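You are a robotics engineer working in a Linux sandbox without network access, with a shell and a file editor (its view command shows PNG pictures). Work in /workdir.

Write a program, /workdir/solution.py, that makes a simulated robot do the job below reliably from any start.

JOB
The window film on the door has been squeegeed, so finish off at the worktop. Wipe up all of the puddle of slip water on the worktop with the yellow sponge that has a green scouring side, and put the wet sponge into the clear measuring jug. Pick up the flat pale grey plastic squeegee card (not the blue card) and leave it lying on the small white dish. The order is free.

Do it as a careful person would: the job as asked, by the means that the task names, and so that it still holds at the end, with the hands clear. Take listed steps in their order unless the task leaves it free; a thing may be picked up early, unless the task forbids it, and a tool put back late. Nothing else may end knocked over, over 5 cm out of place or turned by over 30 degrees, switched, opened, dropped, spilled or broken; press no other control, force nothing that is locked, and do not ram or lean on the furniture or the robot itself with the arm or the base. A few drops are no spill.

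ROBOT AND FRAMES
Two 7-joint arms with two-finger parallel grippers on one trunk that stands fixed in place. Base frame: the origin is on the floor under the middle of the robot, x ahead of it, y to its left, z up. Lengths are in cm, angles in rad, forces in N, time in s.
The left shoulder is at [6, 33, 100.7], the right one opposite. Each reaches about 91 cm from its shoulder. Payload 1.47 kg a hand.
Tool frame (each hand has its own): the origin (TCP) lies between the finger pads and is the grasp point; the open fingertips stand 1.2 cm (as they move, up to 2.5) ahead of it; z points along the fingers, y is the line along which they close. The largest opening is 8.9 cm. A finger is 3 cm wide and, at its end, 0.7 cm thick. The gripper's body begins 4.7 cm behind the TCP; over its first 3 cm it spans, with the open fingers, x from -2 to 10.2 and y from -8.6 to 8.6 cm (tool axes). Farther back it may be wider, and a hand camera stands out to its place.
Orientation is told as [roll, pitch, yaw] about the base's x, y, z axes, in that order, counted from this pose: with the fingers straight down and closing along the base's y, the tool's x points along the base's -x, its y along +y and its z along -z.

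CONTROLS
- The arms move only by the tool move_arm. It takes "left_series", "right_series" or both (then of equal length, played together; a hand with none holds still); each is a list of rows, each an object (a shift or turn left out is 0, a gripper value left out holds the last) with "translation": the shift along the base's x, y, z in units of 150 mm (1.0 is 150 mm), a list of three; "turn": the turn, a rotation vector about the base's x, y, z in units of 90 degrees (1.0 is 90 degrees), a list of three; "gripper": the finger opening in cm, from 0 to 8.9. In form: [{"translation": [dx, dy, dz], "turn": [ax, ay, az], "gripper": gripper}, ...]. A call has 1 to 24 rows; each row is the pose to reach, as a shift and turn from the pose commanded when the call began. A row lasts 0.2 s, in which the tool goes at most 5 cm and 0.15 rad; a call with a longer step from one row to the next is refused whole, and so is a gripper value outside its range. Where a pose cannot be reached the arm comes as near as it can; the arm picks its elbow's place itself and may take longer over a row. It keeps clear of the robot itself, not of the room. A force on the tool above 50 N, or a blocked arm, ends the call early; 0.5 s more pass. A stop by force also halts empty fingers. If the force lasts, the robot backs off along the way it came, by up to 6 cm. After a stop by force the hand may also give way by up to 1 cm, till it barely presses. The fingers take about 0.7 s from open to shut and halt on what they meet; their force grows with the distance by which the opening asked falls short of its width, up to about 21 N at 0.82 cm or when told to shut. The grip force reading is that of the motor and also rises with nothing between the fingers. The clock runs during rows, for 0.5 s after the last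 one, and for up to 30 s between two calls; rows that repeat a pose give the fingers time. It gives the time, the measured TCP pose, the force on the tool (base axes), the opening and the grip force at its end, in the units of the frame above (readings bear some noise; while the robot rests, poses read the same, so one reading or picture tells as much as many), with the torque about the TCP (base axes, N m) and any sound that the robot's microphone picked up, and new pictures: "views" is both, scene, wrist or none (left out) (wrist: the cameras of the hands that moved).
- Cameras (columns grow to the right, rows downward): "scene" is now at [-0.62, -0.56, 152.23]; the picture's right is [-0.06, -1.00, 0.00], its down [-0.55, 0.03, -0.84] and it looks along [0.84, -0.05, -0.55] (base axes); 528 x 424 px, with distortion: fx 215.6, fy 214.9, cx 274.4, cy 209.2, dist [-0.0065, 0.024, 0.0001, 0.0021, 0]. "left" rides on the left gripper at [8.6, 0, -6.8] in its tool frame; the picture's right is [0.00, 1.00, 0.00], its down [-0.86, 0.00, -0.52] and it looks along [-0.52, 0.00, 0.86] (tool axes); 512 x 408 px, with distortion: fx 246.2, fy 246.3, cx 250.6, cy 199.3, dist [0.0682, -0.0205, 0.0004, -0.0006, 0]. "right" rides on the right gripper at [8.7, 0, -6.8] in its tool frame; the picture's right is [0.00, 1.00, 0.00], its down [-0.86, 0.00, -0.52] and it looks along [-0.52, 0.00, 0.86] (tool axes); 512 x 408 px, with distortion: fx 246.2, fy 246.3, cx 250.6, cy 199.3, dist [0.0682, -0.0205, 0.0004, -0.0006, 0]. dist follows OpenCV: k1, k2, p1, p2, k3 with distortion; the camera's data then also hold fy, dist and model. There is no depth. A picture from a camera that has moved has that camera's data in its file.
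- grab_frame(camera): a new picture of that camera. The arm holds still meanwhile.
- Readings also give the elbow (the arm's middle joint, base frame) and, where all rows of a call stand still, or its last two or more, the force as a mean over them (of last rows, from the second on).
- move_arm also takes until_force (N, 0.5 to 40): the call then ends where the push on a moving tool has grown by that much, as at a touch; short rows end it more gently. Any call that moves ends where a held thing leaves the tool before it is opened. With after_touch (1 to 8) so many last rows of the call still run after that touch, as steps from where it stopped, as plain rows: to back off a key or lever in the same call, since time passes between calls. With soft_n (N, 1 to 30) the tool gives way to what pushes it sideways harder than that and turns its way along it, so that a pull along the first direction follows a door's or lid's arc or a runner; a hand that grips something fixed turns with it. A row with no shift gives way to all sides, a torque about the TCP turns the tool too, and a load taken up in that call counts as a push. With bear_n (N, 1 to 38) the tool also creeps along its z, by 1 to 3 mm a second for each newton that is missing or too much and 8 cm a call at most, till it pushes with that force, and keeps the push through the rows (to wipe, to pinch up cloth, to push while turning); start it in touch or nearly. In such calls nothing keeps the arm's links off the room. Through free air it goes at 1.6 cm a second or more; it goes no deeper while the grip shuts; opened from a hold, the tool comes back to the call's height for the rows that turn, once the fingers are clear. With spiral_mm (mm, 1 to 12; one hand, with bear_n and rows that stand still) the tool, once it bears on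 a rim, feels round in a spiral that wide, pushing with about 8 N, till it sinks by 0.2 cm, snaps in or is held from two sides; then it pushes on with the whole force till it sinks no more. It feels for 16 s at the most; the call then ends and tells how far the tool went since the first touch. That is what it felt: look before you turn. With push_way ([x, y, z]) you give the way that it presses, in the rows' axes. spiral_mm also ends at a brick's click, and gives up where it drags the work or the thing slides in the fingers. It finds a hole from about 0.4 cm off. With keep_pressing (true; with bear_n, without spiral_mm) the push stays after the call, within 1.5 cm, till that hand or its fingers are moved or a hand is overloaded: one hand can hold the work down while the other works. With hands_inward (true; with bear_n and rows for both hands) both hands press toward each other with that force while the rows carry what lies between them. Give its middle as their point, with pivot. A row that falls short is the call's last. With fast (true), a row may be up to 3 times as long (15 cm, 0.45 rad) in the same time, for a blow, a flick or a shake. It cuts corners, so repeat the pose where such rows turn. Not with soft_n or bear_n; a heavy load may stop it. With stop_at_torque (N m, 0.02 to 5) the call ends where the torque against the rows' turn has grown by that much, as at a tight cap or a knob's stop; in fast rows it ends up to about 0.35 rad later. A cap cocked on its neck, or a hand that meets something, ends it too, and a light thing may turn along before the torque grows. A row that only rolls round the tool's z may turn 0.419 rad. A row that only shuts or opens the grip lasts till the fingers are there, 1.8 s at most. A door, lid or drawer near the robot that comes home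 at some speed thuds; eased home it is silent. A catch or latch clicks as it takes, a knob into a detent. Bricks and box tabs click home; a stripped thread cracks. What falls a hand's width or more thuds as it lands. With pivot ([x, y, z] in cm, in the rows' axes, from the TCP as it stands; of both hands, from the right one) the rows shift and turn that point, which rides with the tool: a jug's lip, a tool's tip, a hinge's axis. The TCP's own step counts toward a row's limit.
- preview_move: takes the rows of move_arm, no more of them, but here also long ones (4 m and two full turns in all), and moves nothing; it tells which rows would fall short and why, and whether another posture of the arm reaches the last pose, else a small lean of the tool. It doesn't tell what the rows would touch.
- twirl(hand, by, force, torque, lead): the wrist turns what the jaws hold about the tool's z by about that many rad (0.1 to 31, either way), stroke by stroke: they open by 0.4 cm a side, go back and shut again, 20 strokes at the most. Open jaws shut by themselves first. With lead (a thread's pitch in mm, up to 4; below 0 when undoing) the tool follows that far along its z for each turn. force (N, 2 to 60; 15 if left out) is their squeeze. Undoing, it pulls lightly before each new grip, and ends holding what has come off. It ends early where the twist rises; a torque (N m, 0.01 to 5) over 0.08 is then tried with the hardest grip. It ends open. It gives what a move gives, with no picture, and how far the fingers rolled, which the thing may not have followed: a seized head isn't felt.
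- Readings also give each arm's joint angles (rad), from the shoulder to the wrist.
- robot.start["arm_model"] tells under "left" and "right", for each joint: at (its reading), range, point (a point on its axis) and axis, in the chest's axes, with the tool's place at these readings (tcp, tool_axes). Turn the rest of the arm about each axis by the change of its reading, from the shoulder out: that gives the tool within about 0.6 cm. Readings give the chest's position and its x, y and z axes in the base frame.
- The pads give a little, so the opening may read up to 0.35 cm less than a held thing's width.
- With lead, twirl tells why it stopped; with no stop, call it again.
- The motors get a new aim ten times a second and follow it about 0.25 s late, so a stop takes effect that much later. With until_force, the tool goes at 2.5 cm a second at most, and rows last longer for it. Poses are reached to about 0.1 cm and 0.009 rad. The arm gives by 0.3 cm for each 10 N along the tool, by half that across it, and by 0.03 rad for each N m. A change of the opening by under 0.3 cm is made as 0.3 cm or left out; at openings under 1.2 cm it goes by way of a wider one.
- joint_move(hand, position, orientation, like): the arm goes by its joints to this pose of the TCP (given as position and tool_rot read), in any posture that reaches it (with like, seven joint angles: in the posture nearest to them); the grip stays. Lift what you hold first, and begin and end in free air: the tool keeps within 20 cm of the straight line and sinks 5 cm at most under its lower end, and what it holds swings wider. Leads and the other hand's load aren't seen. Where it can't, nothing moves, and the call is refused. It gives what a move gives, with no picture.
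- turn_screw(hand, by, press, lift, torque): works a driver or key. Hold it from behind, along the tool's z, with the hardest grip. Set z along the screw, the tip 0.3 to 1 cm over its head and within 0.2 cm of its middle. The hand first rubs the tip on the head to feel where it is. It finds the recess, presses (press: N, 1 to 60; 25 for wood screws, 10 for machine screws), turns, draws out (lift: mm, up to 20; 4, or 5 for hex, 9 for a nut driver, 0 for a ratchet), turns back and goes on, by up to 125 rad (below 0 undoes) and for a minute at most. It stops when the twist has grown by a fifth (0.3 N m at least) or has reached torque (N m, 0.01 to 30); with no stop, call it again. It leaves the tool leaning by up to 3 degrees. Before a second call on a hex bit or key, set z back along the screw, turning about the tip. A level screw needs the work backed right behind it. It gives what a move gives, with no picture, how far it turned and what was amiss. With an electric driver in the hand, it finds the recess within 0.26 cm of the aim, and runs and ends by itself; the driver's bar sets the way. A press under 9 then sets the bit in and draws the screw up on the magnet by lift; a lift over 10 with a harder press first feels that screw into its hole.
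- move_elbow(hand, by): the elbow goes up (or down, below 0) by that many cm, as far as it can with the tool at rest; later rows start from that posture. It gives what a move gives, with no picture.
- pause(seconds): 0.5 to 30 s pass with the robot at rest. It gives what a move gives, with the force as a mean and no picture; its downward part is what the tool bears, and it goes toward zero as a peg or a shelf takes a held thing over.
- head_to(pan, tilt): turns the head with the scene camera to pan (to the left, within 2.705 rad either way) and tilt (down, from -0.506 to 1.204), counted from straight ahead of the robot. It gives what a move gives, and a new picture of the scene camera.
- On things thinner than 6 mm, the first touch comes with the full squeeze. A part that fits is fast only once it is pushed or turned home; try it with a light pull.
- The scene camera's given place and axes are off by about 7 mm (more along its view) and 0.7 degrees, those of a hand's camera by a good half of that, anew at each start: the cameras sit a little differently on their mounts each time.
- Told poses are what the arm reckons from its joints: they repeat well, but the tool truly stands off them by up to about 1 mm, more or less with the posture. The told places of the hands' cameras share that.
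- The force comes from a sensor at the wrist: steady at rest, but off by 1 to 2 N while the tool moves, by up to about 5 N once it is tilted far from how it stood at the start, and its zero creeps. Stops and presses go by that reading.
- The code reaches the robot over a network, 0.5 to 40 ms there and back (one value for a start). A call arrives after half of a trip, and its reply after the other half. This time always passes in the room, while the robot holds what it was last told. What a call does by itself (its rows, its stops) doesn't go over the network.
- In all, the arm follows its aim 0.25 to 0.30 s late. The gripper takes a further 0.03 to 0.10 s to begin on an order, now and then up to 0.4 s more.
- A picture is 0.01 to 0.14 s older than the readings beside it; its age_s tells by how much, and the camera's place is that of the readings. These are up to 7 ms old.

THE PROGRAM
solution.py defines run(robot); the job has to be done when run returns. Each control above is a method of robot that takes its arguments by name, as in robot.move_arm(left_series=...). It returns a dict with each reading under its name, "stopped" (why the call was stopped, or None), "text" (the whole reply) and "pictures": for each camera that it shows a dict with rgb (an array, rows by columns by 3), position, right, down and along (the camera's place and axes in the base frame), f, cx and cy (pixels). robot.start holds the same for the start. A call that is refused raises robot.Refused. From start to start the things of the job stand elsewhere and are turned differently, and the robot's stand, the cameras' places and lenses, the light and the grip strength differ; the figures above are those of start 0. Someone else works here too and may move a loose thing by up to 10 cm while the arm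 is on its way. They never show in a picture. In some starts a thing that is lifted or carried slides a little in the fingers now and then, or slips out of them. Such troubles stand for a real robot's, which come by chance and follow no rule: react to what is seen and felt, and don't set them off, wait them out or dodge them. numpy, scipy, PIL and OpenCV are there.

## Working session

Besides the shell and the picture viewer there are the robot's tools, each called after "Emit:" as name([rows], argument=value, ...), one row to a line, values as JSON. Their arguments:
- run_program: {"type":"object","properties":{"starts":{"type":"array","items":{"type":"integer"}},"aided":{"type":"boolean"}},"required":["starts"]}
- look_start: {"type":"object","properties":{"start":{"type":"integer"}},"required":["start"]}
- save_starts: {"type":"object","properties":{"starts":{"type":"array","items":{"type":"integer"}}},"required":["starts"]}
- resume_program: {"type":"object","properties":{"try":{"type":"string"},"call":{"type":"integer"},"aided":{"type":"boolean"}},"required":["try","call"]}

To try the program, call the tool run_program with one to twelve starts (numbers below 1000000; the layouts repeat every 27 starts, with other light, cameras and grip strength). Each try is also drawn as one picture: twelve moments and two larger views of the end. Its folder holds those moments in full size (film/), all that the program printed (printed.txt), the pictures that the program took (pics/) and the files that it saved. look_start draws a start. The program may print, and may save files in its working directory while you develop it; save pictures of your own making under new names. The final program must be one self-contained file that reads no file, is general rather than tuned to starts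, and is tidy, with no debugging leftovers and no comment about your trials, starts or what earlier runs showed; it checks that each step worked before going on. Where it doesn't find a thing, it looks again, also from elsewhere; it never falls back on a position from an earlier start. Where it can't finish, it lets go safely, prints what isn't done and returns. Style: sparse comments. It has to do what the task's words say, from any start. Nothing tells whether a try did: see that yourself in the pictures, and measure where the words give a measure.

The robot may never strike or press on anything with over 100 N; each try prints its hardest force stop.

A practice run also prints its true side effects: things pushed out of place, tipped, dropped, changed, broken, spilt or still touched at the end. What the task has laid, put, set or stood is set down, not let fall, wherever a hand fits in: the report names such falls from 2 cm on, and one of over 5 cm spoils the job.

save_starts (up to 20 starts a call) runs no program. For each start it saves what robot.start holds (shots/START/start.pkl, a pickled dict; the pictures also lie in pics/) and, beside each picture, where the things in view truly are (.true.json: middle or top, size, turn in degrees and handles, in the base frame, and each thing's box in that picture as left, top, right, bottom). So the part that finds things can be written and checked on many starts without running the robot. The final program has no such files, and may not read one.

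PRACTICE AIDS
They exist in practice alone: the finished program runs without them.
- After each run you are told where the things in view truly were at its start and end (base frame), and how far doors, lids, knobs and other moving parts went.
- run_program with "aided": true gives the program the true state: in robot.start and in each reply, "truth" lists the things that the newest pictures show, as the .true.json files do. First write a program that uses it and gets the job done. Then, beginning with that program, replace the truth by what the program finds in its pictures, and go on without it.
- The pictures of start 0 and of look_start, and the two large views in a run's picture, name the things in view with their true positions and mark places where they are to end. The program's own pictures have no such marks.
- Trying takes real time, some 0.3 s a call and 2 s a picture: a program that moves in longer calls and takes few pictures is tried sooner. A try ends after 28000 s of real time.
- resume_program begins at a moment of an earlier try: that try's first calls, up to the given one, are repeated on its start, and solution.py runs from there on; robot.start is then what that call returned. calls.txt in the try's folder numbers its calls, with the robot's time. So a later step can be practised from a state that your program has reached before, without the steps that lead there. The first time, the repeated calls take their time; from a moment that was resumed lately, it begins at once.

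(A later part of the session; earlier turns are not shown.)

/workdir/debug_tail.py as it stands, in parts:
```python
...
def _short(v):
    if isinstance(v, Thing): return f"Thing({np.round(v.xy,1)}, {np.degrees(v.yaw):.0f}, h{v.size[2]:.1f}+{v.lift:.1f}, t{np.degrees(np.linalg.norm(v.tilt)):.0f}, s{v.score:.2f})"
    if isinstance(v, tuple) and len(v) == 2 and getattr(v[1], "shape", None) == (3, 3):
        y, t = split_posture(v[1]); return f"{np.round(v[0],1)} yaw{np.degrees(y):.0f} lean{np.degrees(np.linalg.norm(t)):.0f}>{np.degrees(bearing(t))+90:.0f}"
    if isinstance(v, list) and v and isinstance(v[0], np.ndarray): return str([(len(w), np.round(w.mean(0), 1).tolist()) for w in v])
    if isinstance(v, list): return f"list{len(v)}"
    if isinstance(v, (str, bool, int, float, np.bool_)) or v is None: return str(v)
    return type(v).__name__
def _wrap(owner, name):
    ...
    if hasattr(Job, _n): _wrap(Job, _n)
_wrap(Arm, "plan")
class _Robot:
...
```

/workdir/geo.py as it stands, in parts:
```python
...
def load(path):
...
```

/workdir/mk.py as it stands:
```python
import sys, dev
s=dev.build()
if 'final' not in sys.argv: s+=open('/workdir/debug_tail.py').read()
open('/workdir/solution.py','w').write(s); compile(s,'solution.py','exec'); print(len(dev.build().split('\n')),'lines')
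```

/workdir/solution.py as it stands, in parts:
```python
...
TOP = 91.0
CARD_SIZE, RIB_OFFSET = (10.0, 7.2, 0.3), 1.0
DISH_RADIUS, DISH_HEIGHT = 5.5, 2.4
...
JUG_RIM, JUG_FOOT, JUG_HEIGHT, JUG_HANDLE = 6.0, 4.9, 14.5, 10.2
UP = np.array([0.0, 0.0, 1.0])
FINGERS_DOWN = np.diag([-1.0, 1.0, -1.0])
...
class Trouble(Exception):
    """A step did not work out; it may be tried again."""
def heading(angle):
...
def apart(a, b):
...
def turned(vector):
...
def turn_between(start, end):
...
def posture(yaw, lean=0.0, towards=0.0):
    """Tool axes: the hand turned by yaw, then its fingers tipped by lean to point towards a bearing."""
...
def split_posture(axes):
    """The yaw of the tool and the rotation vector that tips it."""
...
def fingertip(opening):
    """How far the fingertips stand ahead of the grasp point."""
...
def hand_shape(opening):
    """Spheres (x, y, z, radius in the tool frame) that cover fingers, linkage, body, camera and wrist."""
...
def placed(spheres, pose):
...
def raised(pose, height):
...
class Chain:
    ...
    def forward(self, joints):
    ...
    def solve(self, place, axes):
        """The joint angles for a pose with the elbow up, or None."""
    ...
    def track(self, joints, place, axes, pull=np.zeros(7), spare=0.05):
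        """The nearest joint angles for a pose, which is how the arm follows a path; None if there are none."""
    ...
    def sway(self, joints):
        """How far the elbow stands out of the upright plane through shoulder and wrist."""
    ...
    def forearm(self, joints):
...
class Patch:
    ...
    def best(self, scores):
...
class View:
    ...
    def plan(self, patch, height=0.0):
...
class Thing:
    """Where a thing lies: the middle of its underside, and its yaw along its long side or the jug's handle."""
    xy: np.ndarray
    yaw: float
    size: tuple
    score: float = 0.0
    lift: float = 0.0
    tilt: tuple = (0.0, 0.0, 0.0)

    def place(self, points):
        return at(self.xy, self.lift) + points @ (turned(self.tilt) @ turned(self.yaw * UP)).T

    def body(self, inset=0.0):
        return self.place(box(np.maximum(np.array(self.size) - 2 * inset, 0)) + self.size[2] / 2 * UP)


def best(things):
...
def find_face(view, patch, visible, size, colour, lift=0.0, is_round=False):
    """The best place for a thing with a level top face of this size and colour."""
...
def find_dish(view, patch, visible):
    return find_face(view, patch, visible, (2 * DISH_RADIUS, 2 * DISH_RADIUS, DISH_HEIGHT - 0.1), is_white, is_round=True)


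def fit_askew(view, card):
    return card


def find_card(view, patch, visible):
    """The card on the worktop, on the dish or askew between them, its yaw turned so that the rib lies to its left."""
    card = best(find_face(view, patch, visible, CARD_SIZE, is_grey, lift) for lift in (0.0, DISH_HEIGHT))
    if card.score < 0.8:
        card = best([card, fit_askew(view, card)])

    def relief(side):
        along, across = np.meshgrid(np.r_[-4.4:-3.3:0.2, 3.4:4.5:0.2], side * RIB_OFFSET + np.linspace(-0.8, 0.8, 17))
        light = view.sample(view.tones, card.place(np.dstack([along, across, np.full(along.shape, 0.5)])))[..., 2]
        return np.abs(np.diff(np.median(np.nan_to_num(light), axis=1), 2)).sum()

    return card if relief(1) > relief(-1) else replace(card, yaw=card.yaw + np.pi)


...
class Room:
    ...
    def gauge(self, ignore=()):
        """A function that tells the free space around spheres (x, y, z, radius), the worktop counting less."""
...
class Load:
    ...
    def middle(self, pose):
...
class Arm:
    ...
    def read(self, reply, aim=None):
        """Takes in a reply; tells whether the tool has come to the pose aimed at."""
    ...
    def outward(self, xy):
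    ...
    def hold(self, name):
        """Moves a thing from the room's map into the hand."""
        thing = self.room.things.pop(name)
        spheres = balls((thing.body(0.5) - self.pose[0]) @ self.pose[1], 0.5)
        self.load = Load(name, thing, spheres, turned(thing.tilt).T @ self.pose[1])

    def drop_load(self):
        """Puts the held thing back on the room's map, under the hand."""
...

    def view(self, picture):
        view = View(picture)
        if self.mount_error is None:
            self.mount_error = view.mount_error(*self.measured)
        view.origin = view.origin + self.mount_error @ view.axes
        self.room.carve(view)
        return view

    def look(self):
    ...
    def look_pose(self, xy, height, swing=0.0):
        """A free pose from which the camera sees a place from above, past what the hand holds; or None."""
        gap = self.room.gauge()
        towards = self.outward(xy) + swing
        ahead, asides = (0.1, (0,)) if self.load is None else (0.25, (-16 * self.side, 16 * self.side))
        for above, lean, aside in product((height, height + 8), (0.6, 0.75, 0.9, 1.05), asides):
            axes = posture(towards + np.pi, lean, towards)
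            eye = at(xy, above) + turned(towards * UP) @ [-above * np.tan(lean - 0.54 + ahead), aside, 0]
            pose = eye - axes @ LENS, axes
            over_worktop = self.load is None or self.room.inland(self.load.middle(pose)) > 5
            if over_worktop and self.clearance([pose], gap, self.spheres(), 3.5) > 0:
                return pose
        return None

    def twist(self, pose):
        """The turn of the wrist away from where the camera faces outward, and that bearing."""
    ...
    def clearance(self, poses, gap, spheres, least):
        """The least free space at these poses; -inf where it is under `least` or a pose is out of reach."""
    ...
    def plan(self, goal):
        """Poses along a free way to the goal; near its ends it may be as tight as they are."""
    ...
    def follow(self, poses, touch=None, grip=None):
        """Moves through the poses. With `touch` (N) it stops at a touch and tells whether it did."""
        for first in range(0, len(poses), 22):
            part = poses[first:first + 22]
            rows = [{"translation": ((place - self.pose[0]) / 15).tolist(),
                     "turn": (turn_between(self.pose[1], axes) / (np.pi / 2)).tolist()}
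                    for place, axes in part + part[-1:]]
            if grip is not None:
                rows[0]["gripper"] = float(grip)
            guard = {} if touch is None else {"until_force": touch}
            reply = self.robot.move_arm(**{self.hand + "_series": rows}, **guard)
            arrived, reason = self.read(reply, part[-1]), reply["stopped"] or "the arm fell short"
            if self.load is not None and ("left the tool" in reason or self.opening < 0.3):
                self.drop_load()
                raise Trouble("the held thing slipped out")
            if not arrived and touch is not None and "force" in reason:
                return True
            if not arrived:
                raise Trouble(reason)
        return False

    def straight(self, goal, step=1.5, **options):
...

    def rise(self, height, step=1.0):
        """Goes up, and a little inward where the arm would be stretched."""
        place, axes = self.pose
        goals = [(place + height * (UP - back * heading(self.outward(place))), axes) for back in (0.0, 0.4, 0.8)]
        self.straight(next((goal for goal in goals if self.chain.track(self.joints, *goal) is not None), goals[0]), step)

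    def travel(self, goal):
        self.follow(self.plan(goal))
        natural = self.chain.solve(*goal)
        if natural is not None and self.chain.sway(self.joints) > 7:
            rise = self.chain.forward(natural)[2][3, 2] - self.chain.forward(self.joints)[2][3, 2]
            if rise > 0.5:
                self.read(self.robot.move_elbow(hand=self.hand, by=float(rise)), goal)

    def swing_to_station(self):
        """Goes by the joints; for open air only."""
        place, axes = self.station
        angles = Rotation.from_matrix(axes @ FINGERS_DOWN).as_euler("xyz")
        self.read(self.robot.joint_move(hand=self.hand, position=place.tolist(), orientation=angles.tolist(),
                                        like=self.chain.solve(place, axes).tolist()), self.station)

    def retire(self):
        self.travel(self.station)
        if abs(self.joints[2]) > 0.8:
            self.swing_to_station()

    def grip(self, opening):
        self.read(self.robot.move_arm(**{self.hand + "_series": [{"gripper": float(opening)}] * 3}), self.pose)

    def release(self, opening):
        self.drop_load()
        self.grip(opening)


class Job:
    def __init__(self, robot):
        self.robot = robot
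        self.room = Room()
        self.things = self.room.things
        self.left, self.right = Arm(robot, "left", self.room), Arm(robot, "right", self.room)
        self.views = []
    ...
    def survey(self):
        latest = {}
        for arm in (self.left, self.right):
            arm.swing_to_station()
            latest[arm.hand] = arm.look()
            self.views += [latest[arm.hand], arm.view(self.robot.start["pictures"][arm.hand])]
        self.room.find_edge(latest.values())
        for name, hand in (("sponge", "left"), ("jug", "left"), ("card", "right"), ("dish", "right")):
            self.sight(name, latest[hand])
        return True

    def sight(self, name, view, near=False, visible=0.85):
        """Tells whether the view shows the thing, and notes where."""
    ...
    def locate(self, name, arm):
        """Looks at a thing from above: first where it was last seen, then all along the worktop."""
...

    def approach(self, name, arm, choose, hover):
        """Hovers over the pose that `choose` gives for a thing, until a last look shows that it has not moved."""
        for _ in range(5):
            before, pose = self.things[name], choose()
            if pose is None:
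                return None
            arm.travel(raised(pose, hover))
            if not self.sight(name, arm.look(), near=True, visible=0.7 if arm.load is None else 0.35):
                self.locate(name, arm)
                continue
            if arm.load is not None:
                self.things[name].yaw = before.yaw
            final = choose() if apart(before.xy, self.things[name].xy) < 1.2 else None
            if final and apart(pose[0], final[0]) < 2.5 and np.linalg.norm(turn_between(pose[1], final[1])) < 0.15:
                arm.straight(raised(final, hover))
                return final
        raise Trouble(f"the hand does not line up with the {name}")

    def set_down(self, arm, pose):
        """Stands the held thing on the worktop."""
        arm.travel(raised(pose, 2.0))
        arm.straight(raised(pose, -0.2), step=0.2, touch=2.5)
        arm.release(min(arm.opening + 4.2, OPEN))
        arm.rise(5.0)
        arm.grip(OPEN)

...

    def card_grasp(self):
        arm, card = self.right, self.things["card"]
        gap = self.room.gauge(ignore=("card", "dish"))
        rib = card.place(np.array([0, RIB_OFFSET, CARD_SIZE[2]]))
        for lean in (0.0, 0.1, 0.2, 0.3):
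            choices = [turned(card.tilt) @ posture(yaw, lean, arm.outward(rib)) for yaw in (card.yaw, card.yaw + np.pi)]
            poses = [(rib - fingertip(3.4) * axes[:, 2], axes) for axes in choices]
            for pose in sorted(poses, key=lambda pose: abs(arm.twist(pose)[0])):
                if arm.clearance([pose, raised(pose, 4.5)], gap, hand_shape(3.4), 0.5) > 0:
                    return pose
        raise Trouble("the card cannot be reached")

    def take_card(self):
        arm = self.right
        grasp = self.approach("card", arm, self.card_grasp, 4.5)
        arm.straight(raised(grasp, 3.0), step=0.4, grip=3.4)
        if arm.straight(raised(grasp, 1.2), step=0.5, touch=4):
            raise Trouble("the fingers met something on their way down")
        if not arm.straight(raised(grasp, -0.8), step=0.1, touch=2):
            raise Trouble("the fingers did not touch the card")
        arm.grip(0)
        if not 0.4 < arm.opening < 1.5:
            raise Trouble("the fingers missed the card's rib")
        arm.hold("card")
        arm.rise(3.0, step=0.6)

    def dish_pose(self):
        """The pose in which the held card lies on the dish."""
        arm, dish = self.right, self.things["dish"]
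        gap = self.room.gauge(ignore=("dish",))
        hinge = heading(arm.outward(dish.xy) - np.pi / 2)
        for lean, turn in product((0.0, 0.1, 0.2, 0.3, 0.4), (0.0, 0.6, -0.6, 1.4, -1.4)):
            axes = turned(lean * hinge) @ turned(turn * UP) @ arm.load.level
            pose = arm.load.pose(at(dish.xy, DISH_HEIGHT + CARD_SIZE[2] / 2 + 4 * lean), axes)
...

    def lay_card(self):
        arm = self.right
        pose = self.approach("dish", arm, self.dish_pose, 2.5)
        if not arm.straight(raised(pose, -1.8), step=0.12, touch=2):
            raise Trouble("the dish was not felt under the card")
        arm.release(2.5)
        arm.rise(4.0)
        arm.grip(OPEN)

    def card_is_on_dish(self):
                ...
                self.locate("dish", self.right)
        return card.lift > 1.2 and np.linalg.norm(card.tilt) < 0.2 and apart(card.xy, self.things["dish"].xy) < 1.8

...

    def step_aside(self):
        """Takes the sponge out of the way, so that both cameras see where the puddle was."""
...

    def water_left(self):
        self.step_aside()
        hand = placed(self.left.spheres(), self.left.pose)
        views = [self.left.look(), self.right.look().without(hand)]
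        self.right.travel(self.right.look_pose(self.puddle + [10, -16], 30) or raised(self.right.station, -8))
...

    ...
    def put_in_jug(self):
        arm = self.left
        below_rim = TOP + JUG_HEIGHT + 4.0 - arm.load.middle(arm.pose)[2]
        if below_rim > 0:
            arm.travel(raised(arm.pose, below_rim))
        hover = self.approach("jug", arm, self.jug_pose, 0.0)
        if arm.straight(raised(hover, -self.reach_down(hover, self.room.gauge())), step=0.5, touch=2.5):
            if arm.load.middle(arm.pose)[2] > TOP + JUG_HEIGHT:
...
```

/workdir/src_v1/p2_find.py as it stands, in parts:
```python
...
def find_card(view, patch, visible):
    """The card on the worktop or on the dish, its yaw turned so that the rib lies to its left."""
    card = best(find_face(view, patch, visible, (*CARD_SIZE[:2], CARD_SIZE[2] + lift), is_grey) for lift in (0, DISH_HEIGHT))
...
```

```bash
cd /workdir && cat exp_grip.py; for d in runs/018_start* runs/017_start*; do echo $d; head -c 600 $d/printed.txt; done | cut -c1-200 | head -70; grep -E "move_arm right 3 " runs/018_start66/dbg.txt | sed -E 's/ q \[.*//' | head -24
```

```text
def _edge(robot):
    im = robot.grab_frame(camera="right")["pictures"]["right"]["rgb"].astype(float)
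    pale = np.log(im[..., 2] + 5) - np.log(im[..., 0] + 5)
    def e(p):
        s = np.abs(np.diff(p)); i = s.argmax(); k = np.arange(max(i - 2, 0), min(i + 3, len(s))); return (k * s[k] ** 2).sum() / (s[k] ** 2).sum()
    return f"{120 + e(pale[120:185, 200:230].mean(1)):.1f}/{120 + e(pale[120:185, 272:302].mean(1)):.1f}"

def _run(robot):
    job = Job(robot); job.survey(); arm = job.right
    for variant in ["light"] * 8:
        info = variant
        try:
            if _state["calls"] < 8 or not job.sight("card", arm.look(), near=True, visible=0.7): job.locate("card", arm)
            grasp = job.approach("card", arm, job.card_grasp, 4.5)
            if variant == "pitch":
                axes = turned(0.25 * grasp[1][:, 1]) @ grasp[1]
                grasp = grasp[0] + 2.46 * (grasp[1][:, 2] - axes[:, 2]) + 0.35 * UP, axes
            arm.straight(raised(grasp, 3.0), step=0.4, grip=3.4)
            arm.straight(raised(grasp, 1.0), step=0.5)
            arm.straight(raised(grasp, -0.8), step=0.1, touch=2)
            z0 = arm.pose[0][2]
            if variant == "press": arm.straight(raised(arm.pose, -0.4))
            if variant == "light":
                for ask in np.arange(0.82, 0.5, -0.03):
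                    arm.grip(ask); variant += f" {ask:.2f}:{arm.opening}/{arm.squeeze}"
                    if arm.squeeze > 1.2: break
            else: arm.grip(0)
            info = f"{variant} z0={z0:.2f} z={arm.measured[0][2]:.2f} o={arm.opening} g={arm.squeeze}"
            if arm.opening < 0.4: raise Trouble("missed")
            arm.hold("card"); t0 = _state["clock"]
            try:
                arm.rise(1.0, step=0.4)
                p = arm.pose; q = (p[0] + (at((58, -8), 0) - p[0]) * [1, 1, 0] * 0.5 + [0, 2, 0], p[1]); r = (q[0] + [0, -4, 0], q[1])
                while _state["clock"] - t0 < 40:
                    info += f" {arm.squeeze}"
                    arm.follow([x for k in range(6) for x in arm.blend(r if k else arm.pose, q, 1.5) + arm.blend(q, r, 1.5)])
                print(info, "HELD")
                arm.straight(raised(arm.pose, -0.9), step=0.3); arm.release(2.5); arm.rise(4); arm.grip(OPEN)
            except Trouble as e:
                print(info, f"{str(e)[-12:]} {_state['clock']-t0:.0f}s")
                if arm.load: arm.release(2.5)
                job.back_off(arm)
        except Trouble as e:
            print(info, e); job.back_off(arm)
runs/018_start58
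light 0.82:0.81/0.8 0.79:0.81/1.0 0.76:0.81/0.1 0.73:0.81/0.2 0.70:0.81/17.2 z0=93.80 z=93.84 o=0.81 g=17.2 17.3  slipped out 6s
light 0.82:0.87/0.0 0.79:0.87/0.0 0.76:0.87/0.1 0.73:0.87/0.0 0.70:0.87/0.1 0.67:0.87/0.0 0.64:0.81/18.7 z0=93.78 z=93.86 o=0.81 g=18.7 18.3 18.4 18.8  slipped out 27s
light 0.82:0.81/1.1 0.79:0.81/0.5 0.76:0.81/1.4 z0=93.80 z=93.85 o=0.81 g=1.4 1.1 1.0 0.3 0.7 1.0 HELD
light 0.82:0.81/0.3 0.79:0.81/0.2 0.76:0.81/0.6 0.73:0.81/0.3 0.70:0.81/17.9 z0=93.79 z=93.83 o=0.81 g=17.9 17.6 17.7  slipped out 18s
light 0.82:0.81/0.3 0.79:0.81/0.7 0.76:0.81/1.0 0.73:0.81/0.8 0.7runs/018_start66
light 0.82:0.84/0.1 0.79:0.84/0.1 0.76:0.84/0.1 0.73:0.84/0.0 0.70:0.8/3.8 z0=93.86 z=93.91 o=0.8 g=3.8 3.3 3.2 3.0 3.2 3.3 HELD
light 0.82:0.88/0.1 0.79:0.88/0.0 0.76:0.88/0.0 0.73:0.92/0.1 0.70:0.8/4.1 z0=93.83 z=93.88 o=0.8 g=4.1 4.5 4.4 4.6 4.6 5.0 HELD
light 0.82:0.8/2.0 z0=93.84 z=93.92 o=0.8 g=2.0 1.1 1.5 1.1 0.7 1.6 HELD
light 0.82:0.8/0.1 0.79:0.8/0.7 0.76:0.8/0.6 0.73:0.8/0.5 0.70:0.8/0.9 0.67:0.8/0.3 0.64:0.8/20.1 z0=93.86 z=93.91 o=0.8 g=20.1 20.0 19.4 20.4 20.0 19.8 HELD
light 0.82:0.8/0.5 0.79:0.8/0.8 0.76:0.8/1.0 0.73:0.8/0.8 0.70:0.8/0.6 0.67:0.8/0.8 0.64:0.8/20.3 z0=93.83 z=93runs/017_start58
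base z0=93.79 z=93.87 o=0.81 g=24.2 145.7/145.5 145.5/145.7  slipped out 17s
press z0=93.82 z=93.87 o=0.81 g=25.1 146.7/146.4 146.7/146.6 146.7/146.5  slipped out 26s
pitch z0=94.08 z=94.18 o=0.81 g=25.2 139.9/141.1 140.1/141.0 140.2/140.5  slipped out 26s
light z0=93.82 z=93.86 o=0.81 g=20.9 145.2/145.2 145.2/145.3  slipped out 19s
base z0=93.79 z=93.87 o=0.81 g=24.8 145.0/145.2 145.1/145.3 145.0/145.2 145.0/145.3  slipped out 34s
press z0=93.79 z=93.85 o=0.81 g=24.2 146.0/146.0 146.0/146.0 146.0/146.0 146.0/146.0 146.0/146.0  slipped out 38s
pitch z0=94.09 z=94.21 o=0.81 g=24.3 139.2/141.1 1runs/017_start66
base z0=93.85 z=93.95 o=0.8 g=28.6 156.0/156.0 156.0/156.2 156.0/156.1 156.0/156.2  slipped out 31s
press z0=93.85 z=93.90 o=0.8 g=27.3 157.0/156.1 156.2/156.0 156.2/156.0  slipped out 25s
pitch z0=94.15 z=94.23 o=0.8 g=28.7 149.6/149.1 149.4/149.2 149.4/149.3 149.4/149.3 149.4/149.3 HELD
light z0=93.84 z=93.92 o=0.8 g=20.4 156.7/156.5 156.7/156.8  slipped out 14s
base z0=93.83 z=93.95 o=0.8 g=28.0 154.7/154.9 154.6/154.9 154.6/154.9  slipped out 21s
press z0=93.86 z=93.90 o=0.8 g=27.6 156.4/156.5  slipped out 3s
pitch z0=94.13 z=94.20 o=0.8 g=28.2 149.4/149.6 149.5/149.8 149.6/149.7 149.6/149
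[ 13   24.6]     move_arm right 3 [53.27, -1.16, 93.9] F [-0.2, -0.1, 1.3] o 0.84 0.1
[ 14   25.7]     move_arm right 3 [53.27, -1.16, 93.9] F [-0.1, 0.0, 1.4] o 0.84 0.1
[ 15   26.9]     move_arm right 3 [53.27, -1.16, 93.9] F [0.0, -0.1, 1.4] o 0.84 0.1
[ 16   28.0]     move_arm right 3 [53.27, -1.16, 93.9] F [-0.1, -0.1, 1.5] o 0.84 0.0
[ 17   29.7]     move_arm right 3 [53.28, -1.18, 93.91] F [0.0, 0.9, 2.3] o 0.8 3.8
[ 30   77.2]     move_arm right 3 [55.6, -6.58, 93.91] F [0.0, 0.0, 0.1] o 2.48 0.0
[ 32   80.4]     move_arm right 3 [55.61, -6.62, 97.92] F [-0.2, 0.2, 0.1] o 8.88 0.1
[ 40   91.1]     move_arm right 3 [55.47, -6.28, 93.88] F [-0.3, 0.3, 1.2] o 0.88 0.1
[ 41   92.3]     move_arm right 3 [55.47, -6.28, 93.88] F [-0.3, 0.3, 1.1] o 0.88 0.0
[ 42   93.4]     move_arm right 3 [55.47, -6.28, 93.88] F [-0.1, 0.3, 1.3] o 0.88 0.0
[ 43   94.6]     move_arm right 3 [55.47, -6.28, 93.88] F [-0.1, 0.1, 1.3] o 0.92 0.1
[ 44   95.7]     move_arm right 3 [55.48, -6.26, 93.88] F [-0.7, -0.4, 2.7] o 0.8 4.1
[ 57  143.1]     move_arm right 3 [56.79, -9.17, 93.92] F [-0.1, 0.1, 0.1] o 2.48 0.0
[ 59  146.4]     move_arm right 3 [56.71, -9.17, 97.95] F [-0.3, -0.1, 0.0] o 8.88 0.2
[ 67  156.9]     move_arm right 3 [56.79, -8.81, 93.92] F [0.1, 0.0, 1.6] o 0.8 2.0
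[ 80  204.5]     move_arm right 3 [57.43, -10.4, 93.93] F [-0.2, -0.1, 0.0] o 2.48 0.1
[ 82  208.0]     move_arm right 3 [57.42, -10.4, 97.97] F [-0.1, 0.0, 0.1] o 8.88 0.1
[ 90  218.5]     move_arm right 3 [57.46, -10.0, 93.91] F [-0.2, 0.2, 1.5] o 0.8 0.1
[ 91  219.6]     move_arm right 3 [57.46, -10.0, 93.91] F [0.0, 0.4, 1.4] o 0.8 0.7
[ 92  220.8]     move_arm right 3 [57.46, -10.0, 93.91] F [-0.2, 0.1, 1.5] o 0.8 0.6
[ 93  221.9]     move_arm right 3 [57.46, -10.0, 93.91] F [-0.3, 0.3, 1.6] o 0.8 0.5
[ 94  223.1]     move_arm right 3 [57.45, -10.0, 93.91] F [-0.4, 0.1, 1.5] o 0.8 0.9
[ 95  224.2]     move_arm right 3 [57.45, -10.0, 93.91] F [-0.4, 0.2, 1.6] o 0.8 0.3
[ 96  225.5]     move_arm right 3 [57.45, -10.0, 93.91] F [-0.4, 0.1, 0.3] o 0.8 20.1
```

```bash
cd /workdir && cp -r src src_v2 && python3 - <<'E'
import re
def sub(f, a, b, n=1):
    s=open(f).read(); assert s.count(a)>=1, (f,a); 
    assert n!=1 or s.count(a)==1, (f,a,s.count(a))
    open(f,'w').write(s.replace(a,b))
g,v,p2,r,a,j=[f'src/{x}.py' for x in 'p0_geometry p1_view p2_find p3_room p4_arm p5_job'.split()]
sub(g,'CARD_SIZE, RIB_OFFSET = (10.0, 7.2, 0.3), 1.0','CARD_SIZE, RIB_OFFSET, RIB_WIDTH = (10.0, 7.2, 0.3), 1.0, 0.8')
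sub(p2,'''    tilt: tuple = (0.0, 0.0, 0.0)
''','')
sub(p2,'points @ (turned(self.tilt) @ turned(self.yaw * UP)).T','points @ turned(self.yaw * UP).T')
sub(p2,'''def fit_askew(view, card):
    return card


''','')
sub(p2,'''    if card.score < 0.8:
        card = best([card, fit_askew(view, card)])
''','')
sub(p2,'The card on the worktop, on the dish or askew between them, its yaw','The card on the worktop or on the dish, its yaw')
sub(p2,'''    return find_face(view, patch, visible, (2 * DISH_RADIUS, 2 * DISH_RADIUS, DISH_HEIGHT - 0.1), is_white, is_round=True)
''','''    size = 2 * DISH_RADIUS, 2 * DISH_RADIUS, DISH_HEIGHT - 0.1
    return find_face(view, patch, visible, size, is_white, is_round=True)
''')
sub(a,'turned(thing.tilt).T @ self.pose[1])','self.pose[1])')
sub(a,'self.spheres(), 3.5) > 0','self.spheres(), 4.5) > 0')
sub(a,'''            if self.load is not None and ("left the tool" in reason or self.opening < 0.3):
                self.drop_load()
                raise Trouble("the held thing slipped out")
''','''            self.check_load(reply)
''')
sub(a,'''    def view(self, picture):
''','''    def check_load(self, reply):
        let_go = "left the tool" in (reply["stopped"] or "") or self.opening < 0.3
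        if self.load is not None and (let_go or self.load.name == "sponge" and self.squeeze < 0.7):
            self.drop_load()
            raise Trouble("the held thing slipped out")

    def view(self, picture):
''')
s=open(a).read()
i,k=s.index('    def rise(self'),s.index('    def grip(self')
s=s[:i]+'''    def rise(self, height, step=1.0):
        """Goes up, and a little inward where the arm would be stretched."""
        place, axes = self.pose
        goals = [(place + height * (UP - back * heading(self.outward(place))), axes) for back in (0.0, 0.4, 0.8)]
        within_reach = [goal for goal in goals if self.chain.track(self.joints, *goal) is not None]
        self.straight((within_reach or goals)[0], step)

    def swing(self, goal):
        """Goes by the joints into their natural posture; for open air only."""
        angles = Rotation.from_matrix(goal[1] @ FINGERS_DOWN).as_euler("xyz")
        reply = self.robot.joint_move(hand=self.hand, position=goal[0].tolist(), orientation=angles.tolist(),
                                      like=self.chain.solve(*goal).tolist())
        arrived = self.read(reply, goal)
        self.check_load(reply)
        if not arrived:
            raise Trouble(reply["stopped"] or "the arm fell short")

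    def unwind(self, goal):
        """Rises till it can swing to a goal in open air, and does so; tells whether it did."""
        gap, spheres, natural = self.room.gauge(), self.spheres(), self.chain.solve(*goal)
        for _ in range(4 if self.clearance([goal], gap, spheres, 4.5) > 0 else 0):
            way = [np.vstack([placed(spheres, self.chain.forward(joints)), self.chain.forearm(joints)])
                   for joints in np.linspace(self.joints, natural, 25)]
            if gap(np.array(way)).min() > 4.0 and self.pose[0][2] > TOP + 10:
                self.swing(goal)
                return True
            self.rise(6.0)
        return False

    def travel(self, goal):
        """Moves by a free way. A straight wrist winds the joints up, so from there it swings if it can."""
        wound = self.joints[5] < 0.3 or np.abs(self.joints[[2, 4]]).max() > 1.3
        if wound and self.unwind(goal):
            return
        self.follow(self.plan(goal))
        natural = self.chain.solve(*goal)
        if natural is not None and self.chain.sway(self.joints) > 7:
            rise = self.chain.forward(natural)[2][3, 2] - self.chain.forward(self.joints)[2][3, 2]
            if rise > 0.5:
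                self.read(self.robot.move_elbow(hand=self.hand, by=float(rise)), goal)

    def retire(self):
        self.travel(self.station)
        if abs(self.joints[2]) > 0.8:
            self.swing(self.station)

'''+s[k:]
s=s.replace('''    def release(self, opening):''','''    def pinch(self, width):
        """Holds a low rigid ridge lightly, since a hard squeeze presses it out of the fingertips."""
        asked = width - 0.05
        for _ in range(10):
            self.grip(width + 0.5)
            self.grip(asked)
            if 1.2 < self.squeeze < 8 or self.opening < width - 0.25:
                break
            asked += 0.02 if self.squeeze >= 8 else -0.03
        return self.squeeze > 1.2 and abs(self.opening - width) < 0.25

    def release(self, opening):''')
open(a,'w').write(s)

sub(j,'arm.swing_to_station()','arm.swing(arm.station)')
s=open(j).read()
i,k=s.index('    def approach(self'),s.index('    def set_down(self')
s=s[:i]+'''    def approach(self, name, arm, choose, hover, lookouts=()):
        """Hovers over the pose that `choose` gives for a thing, once a close look shows that it has not moved.

        Where the held thing would hide it, that look is taken from a lookout: a shift along the upright tool's axes.
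        """
        for _ in range(5):
            before, pose = self.things[name], choose()
            if pose is None:
                return None
            gap, upright = self.room.gauge(), posture(split_posture(pose[1])[0])
            beside = (raised((pose[0] + upright @ shift, pose[1]), hover) for shift in lookouts)
            free = (lookout for lookout in beside if arm.clearance([lookout], gap, arm.spheres(), 1.0) > 0)
            arm.travel(next(free, raised(pose, hover)))
            if not self.sight(name, arm.look(), near=True, visible=0.7 if arm.load is None else 0.5):
                self.locate(name, arm)
                continue
            if arm.load is not None:
                self.things[name].yaw = before.yaw
            final = choose() if apart(before.xy, self.things[name].xy) < 1.2 else None
            if final and apart(pose[0], final[0]) < 2.5 and np.linalg.norm(turn_between(pose[1], final[1])) < 0.15:
                arm.straight(raised(final, hover))
                return final
        raise Trouble(f"the hand does not line up with the {name}")

'''+s[k:]
i,k=s.index('    def card_grasp(self'),s.index('    def dish_pose(self')
s=s[:i]+'''    def card_grasp(self):
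        arm, card = self.right, self.things["card"]
        gap = self.room.gauge(ignore=("card", "dish") if card.lift else ("card",))
        rib = card.place(np.array([0, RIB_OFFSET, CARD_SIZE[2]]))
        for least, lean in product((0.5, 0.0), (0.0, 0.1, 0.2, 0.3)):
            choices = [posture(yaw, lean, arm.outward(rib)) for yaw in (card.yaw, card.yaw + np.pi)]
            poses = [(rib - fingertip(2.6) * axes[:, 2], axes) for axes in choices]
            for pose in sorted(poses, key=lambda pose: abs(arm.twist(pose)[0])):
                if arm.clearance([pose, raised(pose, 4.5)], gap, hand_shape(2.6), least) > 0:
                    return pose
        raise Trouble("the card cannot be reached")

    def take_card(self):
        arm = self.right
        grasp = self.approach("card", arm, self.card_grasp, 4.5)
        card = self.things["card"]
        may_lean = apart(card.xy, self.things["dish"].xy) < DISH_RADIUS + 6.5
        arm.grip(2.6)
        arm.straight(raised(grasp, 3.2 if may_lean else 1.2), step=0.5)
        if not arm.straight(raised(grasp, -0.8 - card.lift), step=0.1, touch=2):
            raise Trouble("the fingers did not touch the card")
        if not arm.pinch(RIB_WIDTH):
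            raise Trouble("the fingers missed the card's rib")
        card.lift = max(card.lift + arm.pose[0][2] - grasp[0][2], 0.0)
        arm.hold("card")
        arm.rise(max(DISH_HEIGHT + 2.2 - card.lift, 2.0), step=0.6)

'''+s[k:]
s=s.replace('''        pose = self.approach("dish", arm, self.dish_pose, 2.5)
        if not arm.straight(raised(pose, -1.8), step=0.12, touch=2):
            raise Trouble("the dish was not felt under the card")
''','''        pose = self.approach("dish", arm, self.dish_pose, 2.2, lookouts=((-5.5, 0, 0), (0, 7, 0), (0, -7, 0)))
        arm.straight(raised(pose, -1.5), step=0.12, touch=2)
''')
s=s.replace("return card.lift > 1.2 and np.linalg.norm(card.tilt) < 0.2 and apart(card.xy","return apart(card.xy")
i,k=s.index('    def step_aside(self'),s.index('        hand = placed(self.left.spheres(), self.left.pose)')
s=s[:i]+'''    def water_left(self):
        """The wet patches that both cameras still see where the puddle was."""
        self.left.travel(self.left.look_pose(self.puddle, 28) or self.left.station)
'''+s[k:]
s=s.replace('''        below_rim = TOP + JUG_HEIGHT + 4.0 - arm.load.middle(arm.pose)[2]
        if below_rim > 0:
            arm.travel(raised(arm.pose, below_rim))
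        hover = self.approach("jug", arm, self.jug_pose, 0.0)
''','''        self.locate("jug", arm)
        hover = self.approach("jug", arm, self.jug_pose, 0.0, lookouts=((9, 0, 0),))
''')
open(j,'w').write(s)
d=open('debug_tail.py').read()
d=d.replace(", t{np.degrees(np.linalg.norm(v.tilt)):.0f}","").replace('_wrap(Arm, "plan")','_wrap(Arm, "plan"); _wrap(Arm, "unwind"); _wrap(Arm, "pinch")')
open('debug_tail.py','w').write(d)
E
python3 mk.py; grep -n tilt solution.py
```

```text
1130 lines
```

```bash
cd /workdir && python3 - <<'E'
def sub(f, a, b):
    s=open(f).read(); assert s.count(a)==1, (f,a,s.count(a))
    open(f,'w').write(s.replace(a,b))
a,j='src/p4_arm.py','src/p5_job.py'
sub(a,'if wound and self.unwind(goal):','if wound and goal[0][2] > TOP + 14 and self.unwind(goal):')
sub(j,'card.lift = max(card.lift + arm.pose[0][2] - grasp[0][2], 0.0)','card.lift += arm.pose[0][2] - grasp[0][2]')
sub(j,'if card.lift else','if card.lift > 1 else')
E
python3 mk.py
```

```text
1130 lines
```

Emit:
run_program(starts=[64,65,66,69,70,71,73], aided=true)

```text
start 64: the program ran to its end; ended at 532 s after 221 calls; force stops 0; side effects: none; picture: runs/020_start64/film.png
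truly, at the start (base frame, cm): sponge middle [53.6, 5.4, 92.6]; measuring jug middle [59.7, 32.6, 98.2], turned -31.0 degrees; plastic card middle [57.5, -30.4, 91.3], turned -28.0 degrees; key dish middle [61.1, -46.7, 92.2], turned -5.0 degrees
truly, at the end (base frame, cm): sponge middle [56.6, 12.9, 92.6]; measuring jug middle [59.7, 32.6, 98.2], turned -31.0 degrees; plastic card middle [60.8, -46.2, 93.7], turned -28.0 degrees; key dish middle [61.1, -46.7, 92.2], turned -5.0 degrees; sprayer trigger middle [86.2, 43.6, 111.5], turned to -0.0 degrees (shut 0.0, open 22.0)
truly, parts that move: sprayer trigger turns from 0 (shut) to 22 (open) degrees: -0 at the start, -0 to -0 on the way, -0 at the end; tool drawer slides from 0 (shut) to 420 (open) mm: 0 at the start, 0 to 0 on the way, 0 at the end; tape drawer slides from 0 (shut) to 420 (open) mm: 0 at the start, 0 to 0 on the way, 0 at the end
Trying again: the hand does not line up with the jug.
Trying again: the hand does not line up with the jug.
Trying again: the hand does not line up with the jug.
Trying again: the hand does not line up with the jug.
Trying again: the hand does not line up with the jug.
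Trying again: the hand does not line up with the jug.
Trying again: the hand does not line up with the jug.
Trying again: it found no way there; nothing moved.
Trying again: it found no way there; nothing moved.
Not done: the sponge is not in the jug.

start 65: the program ran to its end; ended at 735 s after 335 calls; force stops 0; side effects: card was dropped, not set down; picture: runs/020_start65/film.png
truly, at the start (base frame, cm): sponge middle [60.6, 15.6, 92.6]; measuring jug middle [58.8, 41.4, 98.2], turned -23.0 degrees; plastic card middle [68.6, -35.8, 91.3], turned 13.0 degrees; key dish middle [67.7, -49.9, 92.2], turned 17.0 degrees
truly, at the end (base frame, cm): sponge middle [71.5, 7.0, 92.6]; measuring jug middle [58.8, 41.4, 98.2], turned -23.0 degrees; plastic card middle [60.3, -40.0, 91.3], turned -7.0 degrees; key dish middle [67.7, -49.9, 92.2], turned 17.0 degrees; sprayer trigger middle [78.8, 43.6, 111.5], turned to -0.0 degrees (shut 0.0, open 22.0); spray head middle [81.4, 44.6, 104.2], turned 20.0 degrees
truly, parts that move: sprayer trigger turns from 0 (shut) to 22 (open) degrees: -0 at the start, -0 to -0 on the way, -0 at the end; tool drawer slides from 0 (shut) to 420 (open) mm: 0 at the start, 0 to 0 on the way, 0 at the end; tape drawer slides from 0 (shut) to 420 (open) mm: 0 at the start, 0 to 0 on the way, 0 at the end
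Trying again: the hand does not line up with the dish.
Trying again: the hand does not line up with the dish.
Trying again: the hand does not line up with the dish.
Trying again: the hand does not line up with the dish.
Trying again: the hand does not line up with the dish.
Trying again: the hand does not line up with the dish.
Trying again: the hand does not line up with the dish.
Trying again: the hand does not line up with the dish.
Trying again: the hand does not line up with the dish.
Trying again: it found no way there; nothing moved.
Trying again: it found no way there; nothing moved.
Trying again: it found no way there; nothing moved.
Trying again: it found no way there; nothing moved.
Trying again: it found no way there; nothing moved.
Trying again: it found no way there; nothing moved.
Trying again: it found no way there; nothing moved.
Trying again: it found no way there; nothing moved.
Trying again: it found no way there; nothing moved.
Trying again: it found no way there; nothing moved.
Trying again: it found no way there; nothing moved.
Trying again: it found no way there; nothing moved.
Trying again: it found no way there; nothing moved.
Trying again: it found no way there; nothing moved.
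Trying again: it found no way there; nothing moved.
Trying again: it found no way there; nothing moved.
Trying again: it found no way there; nothing moved.
Trying again: it found no way there; nothing moved.
Not done: the card is not on the dish; the puddle is not all wiped up; the sponge is not in the jug.

start 66: the program ran to its end; ended at 662 s after 281 calls; force stops 0; side effects: none; picture: runs/020_start66/film.png
truly, at the start (base frame, cm): sponge middle [54.8, 8.4, 92.6]; measuring jug middle [74.4, 23.3, 98.2], turned 114.0 degrees; plastic card middle [53.4, -2.2, 91.3], turned 12.0 degrees; key dish middle [57.6, -20.0, 92.2], turned 24.0 degrees
truly, at the end (base frame, cm): sponge middle [59.1, 6.9, 92.6]; measuring jug middle [74.4, 23.3, 98.2], turned 114.0 degrees; plastic card middle [57.2, -19.9, 93.7], turned 12.0 degrees; key dish middle [57.6, -20.0, 92.2], turned 24.0 degrees; sprayer trigger middle [82.2, 47.1, 111.5], turned to -0.0 degrees (shut 0.0, open 22.0); spray head middle [84.8, 48.1, 104.2], turned 20.0 degrees
truly, parts that move: sprayer trigger turns from 0 (shut) to 22 (open) degrees: -0 at the start, -0 to -0 on the way, -0 at the end; tool drawer slides from 0 (shut) to 420 (open) mm: 0 at the start, 0 to 0 on the way, 0 at the end; tape drawer slides from 0 (shut) to 420 (open) mm: 0 at the start, 0 to 0 on the way, 0 at the end; glass cleaner trigger turns from 0 (shut) to 20 (open) degrees: -0 at the start, -0 to -0 on the way, -0 at the end
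Trying again: the hand does not line up with the jug.
Trying again: the hand does not line up with the jug.
Trying again: the hand does not line up with the jug.
Trying again: the hand does not line up with the jug.
Trying again: the hand does not line up with the jug.
Trying again: the hand does not line up with the jug.
Trying again: the hand does not line up with the jug.
Trying again: the hand does not line up with the jug.
Trying again: the hand does not line up with the jug.
Not done: the sponge is not in the jug.

start 69: the program ran to its end; ended at 664 s after 275 calls; force stops 0; side effects: none; picture: runs/020_start69/film.png
truly, at the start (base frame, cm): sponge middle [84.7, 27.3, 92.6]; measuring jug middle [66.1, 34.6, 98.2], turned 124.0 degrees; plastic card middle [52.1, -33.9, 91.3], turned 153.0 degrees; key dish middle [70.1, -46.1, 92.2], turned 80.0 degrees
truly, at the end (base frame, cm): sponge middle [56.1, 15.9, 92.6]; measuring jug middle [66.1, 34.6, 98.2], turned 124.0 degrees; plastic card middle [69.7, -46.1, 93.7], turned 153.0 degrees; key dish middle [70.1, -46.1, 92.2], turned 80.0 degrees
truly, parts that move: tool drawer slides from 0 (shut) to 420 (open) mm: 0 at the start, 0 to 0 on the way, 0 at the end; sprayer trigger turns from 0 (shut) to 22 (open) degrees: -0 at the start, -0 to -0 on the way, -0 at the end; tape drawer slides from 0 (shut) to 420 (open) mm: 0 at the start, 0 to 0 on the way, 0 at the end
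Trying again: the hand does not line up with the jug.
Trying again: the hand does not line up with the jug.
Trying again: the hand does not line up with the jug.
Trying again: the hand does not line up with the jug.
Trying again: the hand does not line up with the jug.
Trying again: the hand does not line up with the jug.
Trying again: the hand does not line up with the jug.
Trying again: the hand does not line up with the jug.
Trying again: the hand does not line up with the jug.
Not done: the sponge is not in the jug.

start 70: the program ran to its end; ended at 901 s after 434 calls; force stops 0; side effects: none; picture: runs/020_start70/film.png
truly, at the start (base frame, cm): sponge middle [58.6, 31.4, 92.6]; measuring jug middle [72.5, 51.5, 98.2], turned -47.0 degrees; plastic card middle [57.5, -16.3, 91.3], turned 46.0 degrees; key dish middle [56.0, -34.4, 92.2], turned 160.0 degrees
truly, at the end (base frame, cm): sponge middle [65.3, 34.1, 92.6]; measuring jug middle [72.5, 51.5, 98.2], turned -47.0 degrees; plastic card middle [55.9, -56.6, 91.3], turned 4.0 degrees; key dish middle [56.0, -34.4, 92.2], turned 160.0 degrees
truly, parts that move: tool drawer slides from 0 (shut) to 420 (open) mm: 0 at the start, 0 to 0 on the way, 0 at the end; tape drawer slides from 0 (shut) to 420 (open) mm: 0 at the start, 0 to 0 on the way, 0 at the end; sprayer trigger turns from 0 (shut) to 22 (open) degrees: -0 at the start, -0 to -0 on the way, -0 at the end
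Trying again: the hand does not line up with the dish.
Trying again: the hand does not line up with the dish.
Trying again: the hand does not line up with the dish.
Trying again: the hand does not line up with the dish.
Trying again: the hand does not line up with the dish.
Trying again: the hand does not line up with the dish.
Trying again: the hand does not line up with the dish.
Trying again: the hand does not line up with the dish.
Trying again: the hand does not line up with the dish.
Trying again: the hand does not line up with the jug.
Trying again: the hand does not line up with the jug.
Trying again: the hand does not line up with the jug.
Trying again: the hand does not line up with the jug.
Trying again: the hand does not line up with the jug.
Trying again: the hand does not line up with the jug.
Trying again: the hand does not line up with the jug.
Trying again: the hand does not line up with the jug.
Trying again: the hand does not line up with the jug.
Not done: the card is not on the dish; the sponge is not in the jug.

start 71: the program ran to its end; ended at 674 s after 276 calls; force stops 0; side effects: none; picture: runs/020_start71/film.png
truly, at the start (base frame, cm): sponge middle [58.6, 23.9, 92.6]; measuring jug middle [77.3, 23.8, 98.2], turned 146.0 degrees; plastic card middle [66.2, -20.9, 91.3], turned -127.0 degrees; key dish middle [57.7, -40.0, 92.2], turned 84.0 degrees; shelf lamp dimmer middle [50.4, 83.9, 115.2], turned to 0.0 degrees (shut 0.0, open 270.0); porch lamp dimmer middle [54.0, 83.9, 115.2], turned to 0.0 degrees (shut 0.0, open 270.0)
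truly, at the end (base frame, cm): sponge middle [65.3, 9.7, 92.6]; measuring jug middle [77.3, 23.8, 98.2], turned 146.0 degrees; plastic card middle [57.7, -40.5, 93.7], turned -127.0 degrees; key dish middle [57.7, -40.0, 92.2], turned 84.0 degrees; sprayer trigger middle [87.2, 46.7, 111.5], turned to -0.0 degrees (shut 0.0, open 22.0)
truly, parts that move: shelf lamp dimmer turns from 0 (shut) to 270 (open) degrees: 0 at the start, 0 to 0 on the way, 0 at the end; porch lamp dimmer turns from 0 (shut) to 270 (open) degrees: 0 at the start, 0 to 0 on the way, 0 at the end; sprayer trigger turns from 0 (shut) to 22 (open) degrees: -0 at the start, -0 to -0 on the way, -0 at the end; tool drawer slides from 0 (shut) to 420 (open) mm: 0 at the start, 0 to 0 on the way, 0 at the end; tape drawer slides from 0 (shut) to 420 (open) mm: 0 at the start, 0 to 0 on the way, 0 at the end; glass cleaner trigger turns from 0 (shut) to 20 (open) degrees: -0 at the start, -0 to -0 on the way, -0 at the end
Trying again: the hand does not line up with the jug.
Trying again: the hand does not line up with the jug.
Trying again: the hand does not line up with the jug.
Trying again: the hand does not line up with the jug.
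Trying again: the hand does not line up with the jug.
Trying again: the hand does not line up with the jug.
Trying again: the hand does not line up with the jug.
Trying again: the hand does not line up with the jug.
Trying again: the hand does not line up with the jug.
Not done: the sponge is not in the jug.

start 73: the program ran to its end; ended at 441 s after 160 calls; force stops 0; side effects: none; picture: runs/020_start73/film.png
truly, at the start (base frame, cm): sponge middle [69.6, 14.4, 92.6]; measuring jug middle [58.4, 41.9, 98.2], turned -163.0 degrees; plastic card middle [57.3, -24.9, 91.3], turned -146.0 degrees; key dish middle [66.8, -41.6, 92.2], turned -44.0 degrees
truly, at the end (base frame, cm): sponge middle [71.4, 6.8, 92.6]; measuring jug middle [58.4, 41.9, 98.2], turned -163.0 degrees; plastic card middle [61.6, -35.9, 93.7], turned -146.0 degrees; key dish middle [61.8, -35.4, 92.2], turned -45.0 degrees; sprayer trigger middle [78.5, 43.6, 111.5], turned to -0.0 degrees (shut 0.0, open 22.0); spray head middle [81.1, 44.6, 104.2], turned 20.0 degrees
truly, parts that move: sprayer trigger turns from 0 (shut) to 22 (open) degrees: -0 at the start, -0 to -0 on the way, -0 at the end; tool drawer slides from 0 (shut) to 420 (open) mm: 0 at the start, 0 to 0 on the way, 0 at the end; tape drawer slides from 0 (shut) to 420 (open) mm: 0 at the start, 0 to 0 on the way, 0 at the end
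Trying again: it found no way there; nothing moved.
Trying again: it found no way there; nothing moved.
Trying again: it found no way there; nothing moved.
Trying again: it found no way there; nothing moved.
Trying again: it found no way there; nothing moved.
Trying again: it found no way there; nothing moved.
Trying again: it found no way there; nothing moved.
Trying again: it found no way there; nothing moved.
Trying again: it found no way there; nothing moved.
Trying again: it found no way there; nothing moved.
Trying again: it found no way there; nothing moved.
Trying again: it found no way there; nothing moved.
Trying again: it found no way there; nothing moved.
Trying again: it found no way there; nothing moved.
Trying again: it found no way there; nothing moved.
Trying again: it found no way there; nothing moved.
Trying again: it found no way there; nothing moved.
Trying again: it found no way there; nothing moved.
Not done: the puddle is not all wiped up; the sponge is not in the jug.
```

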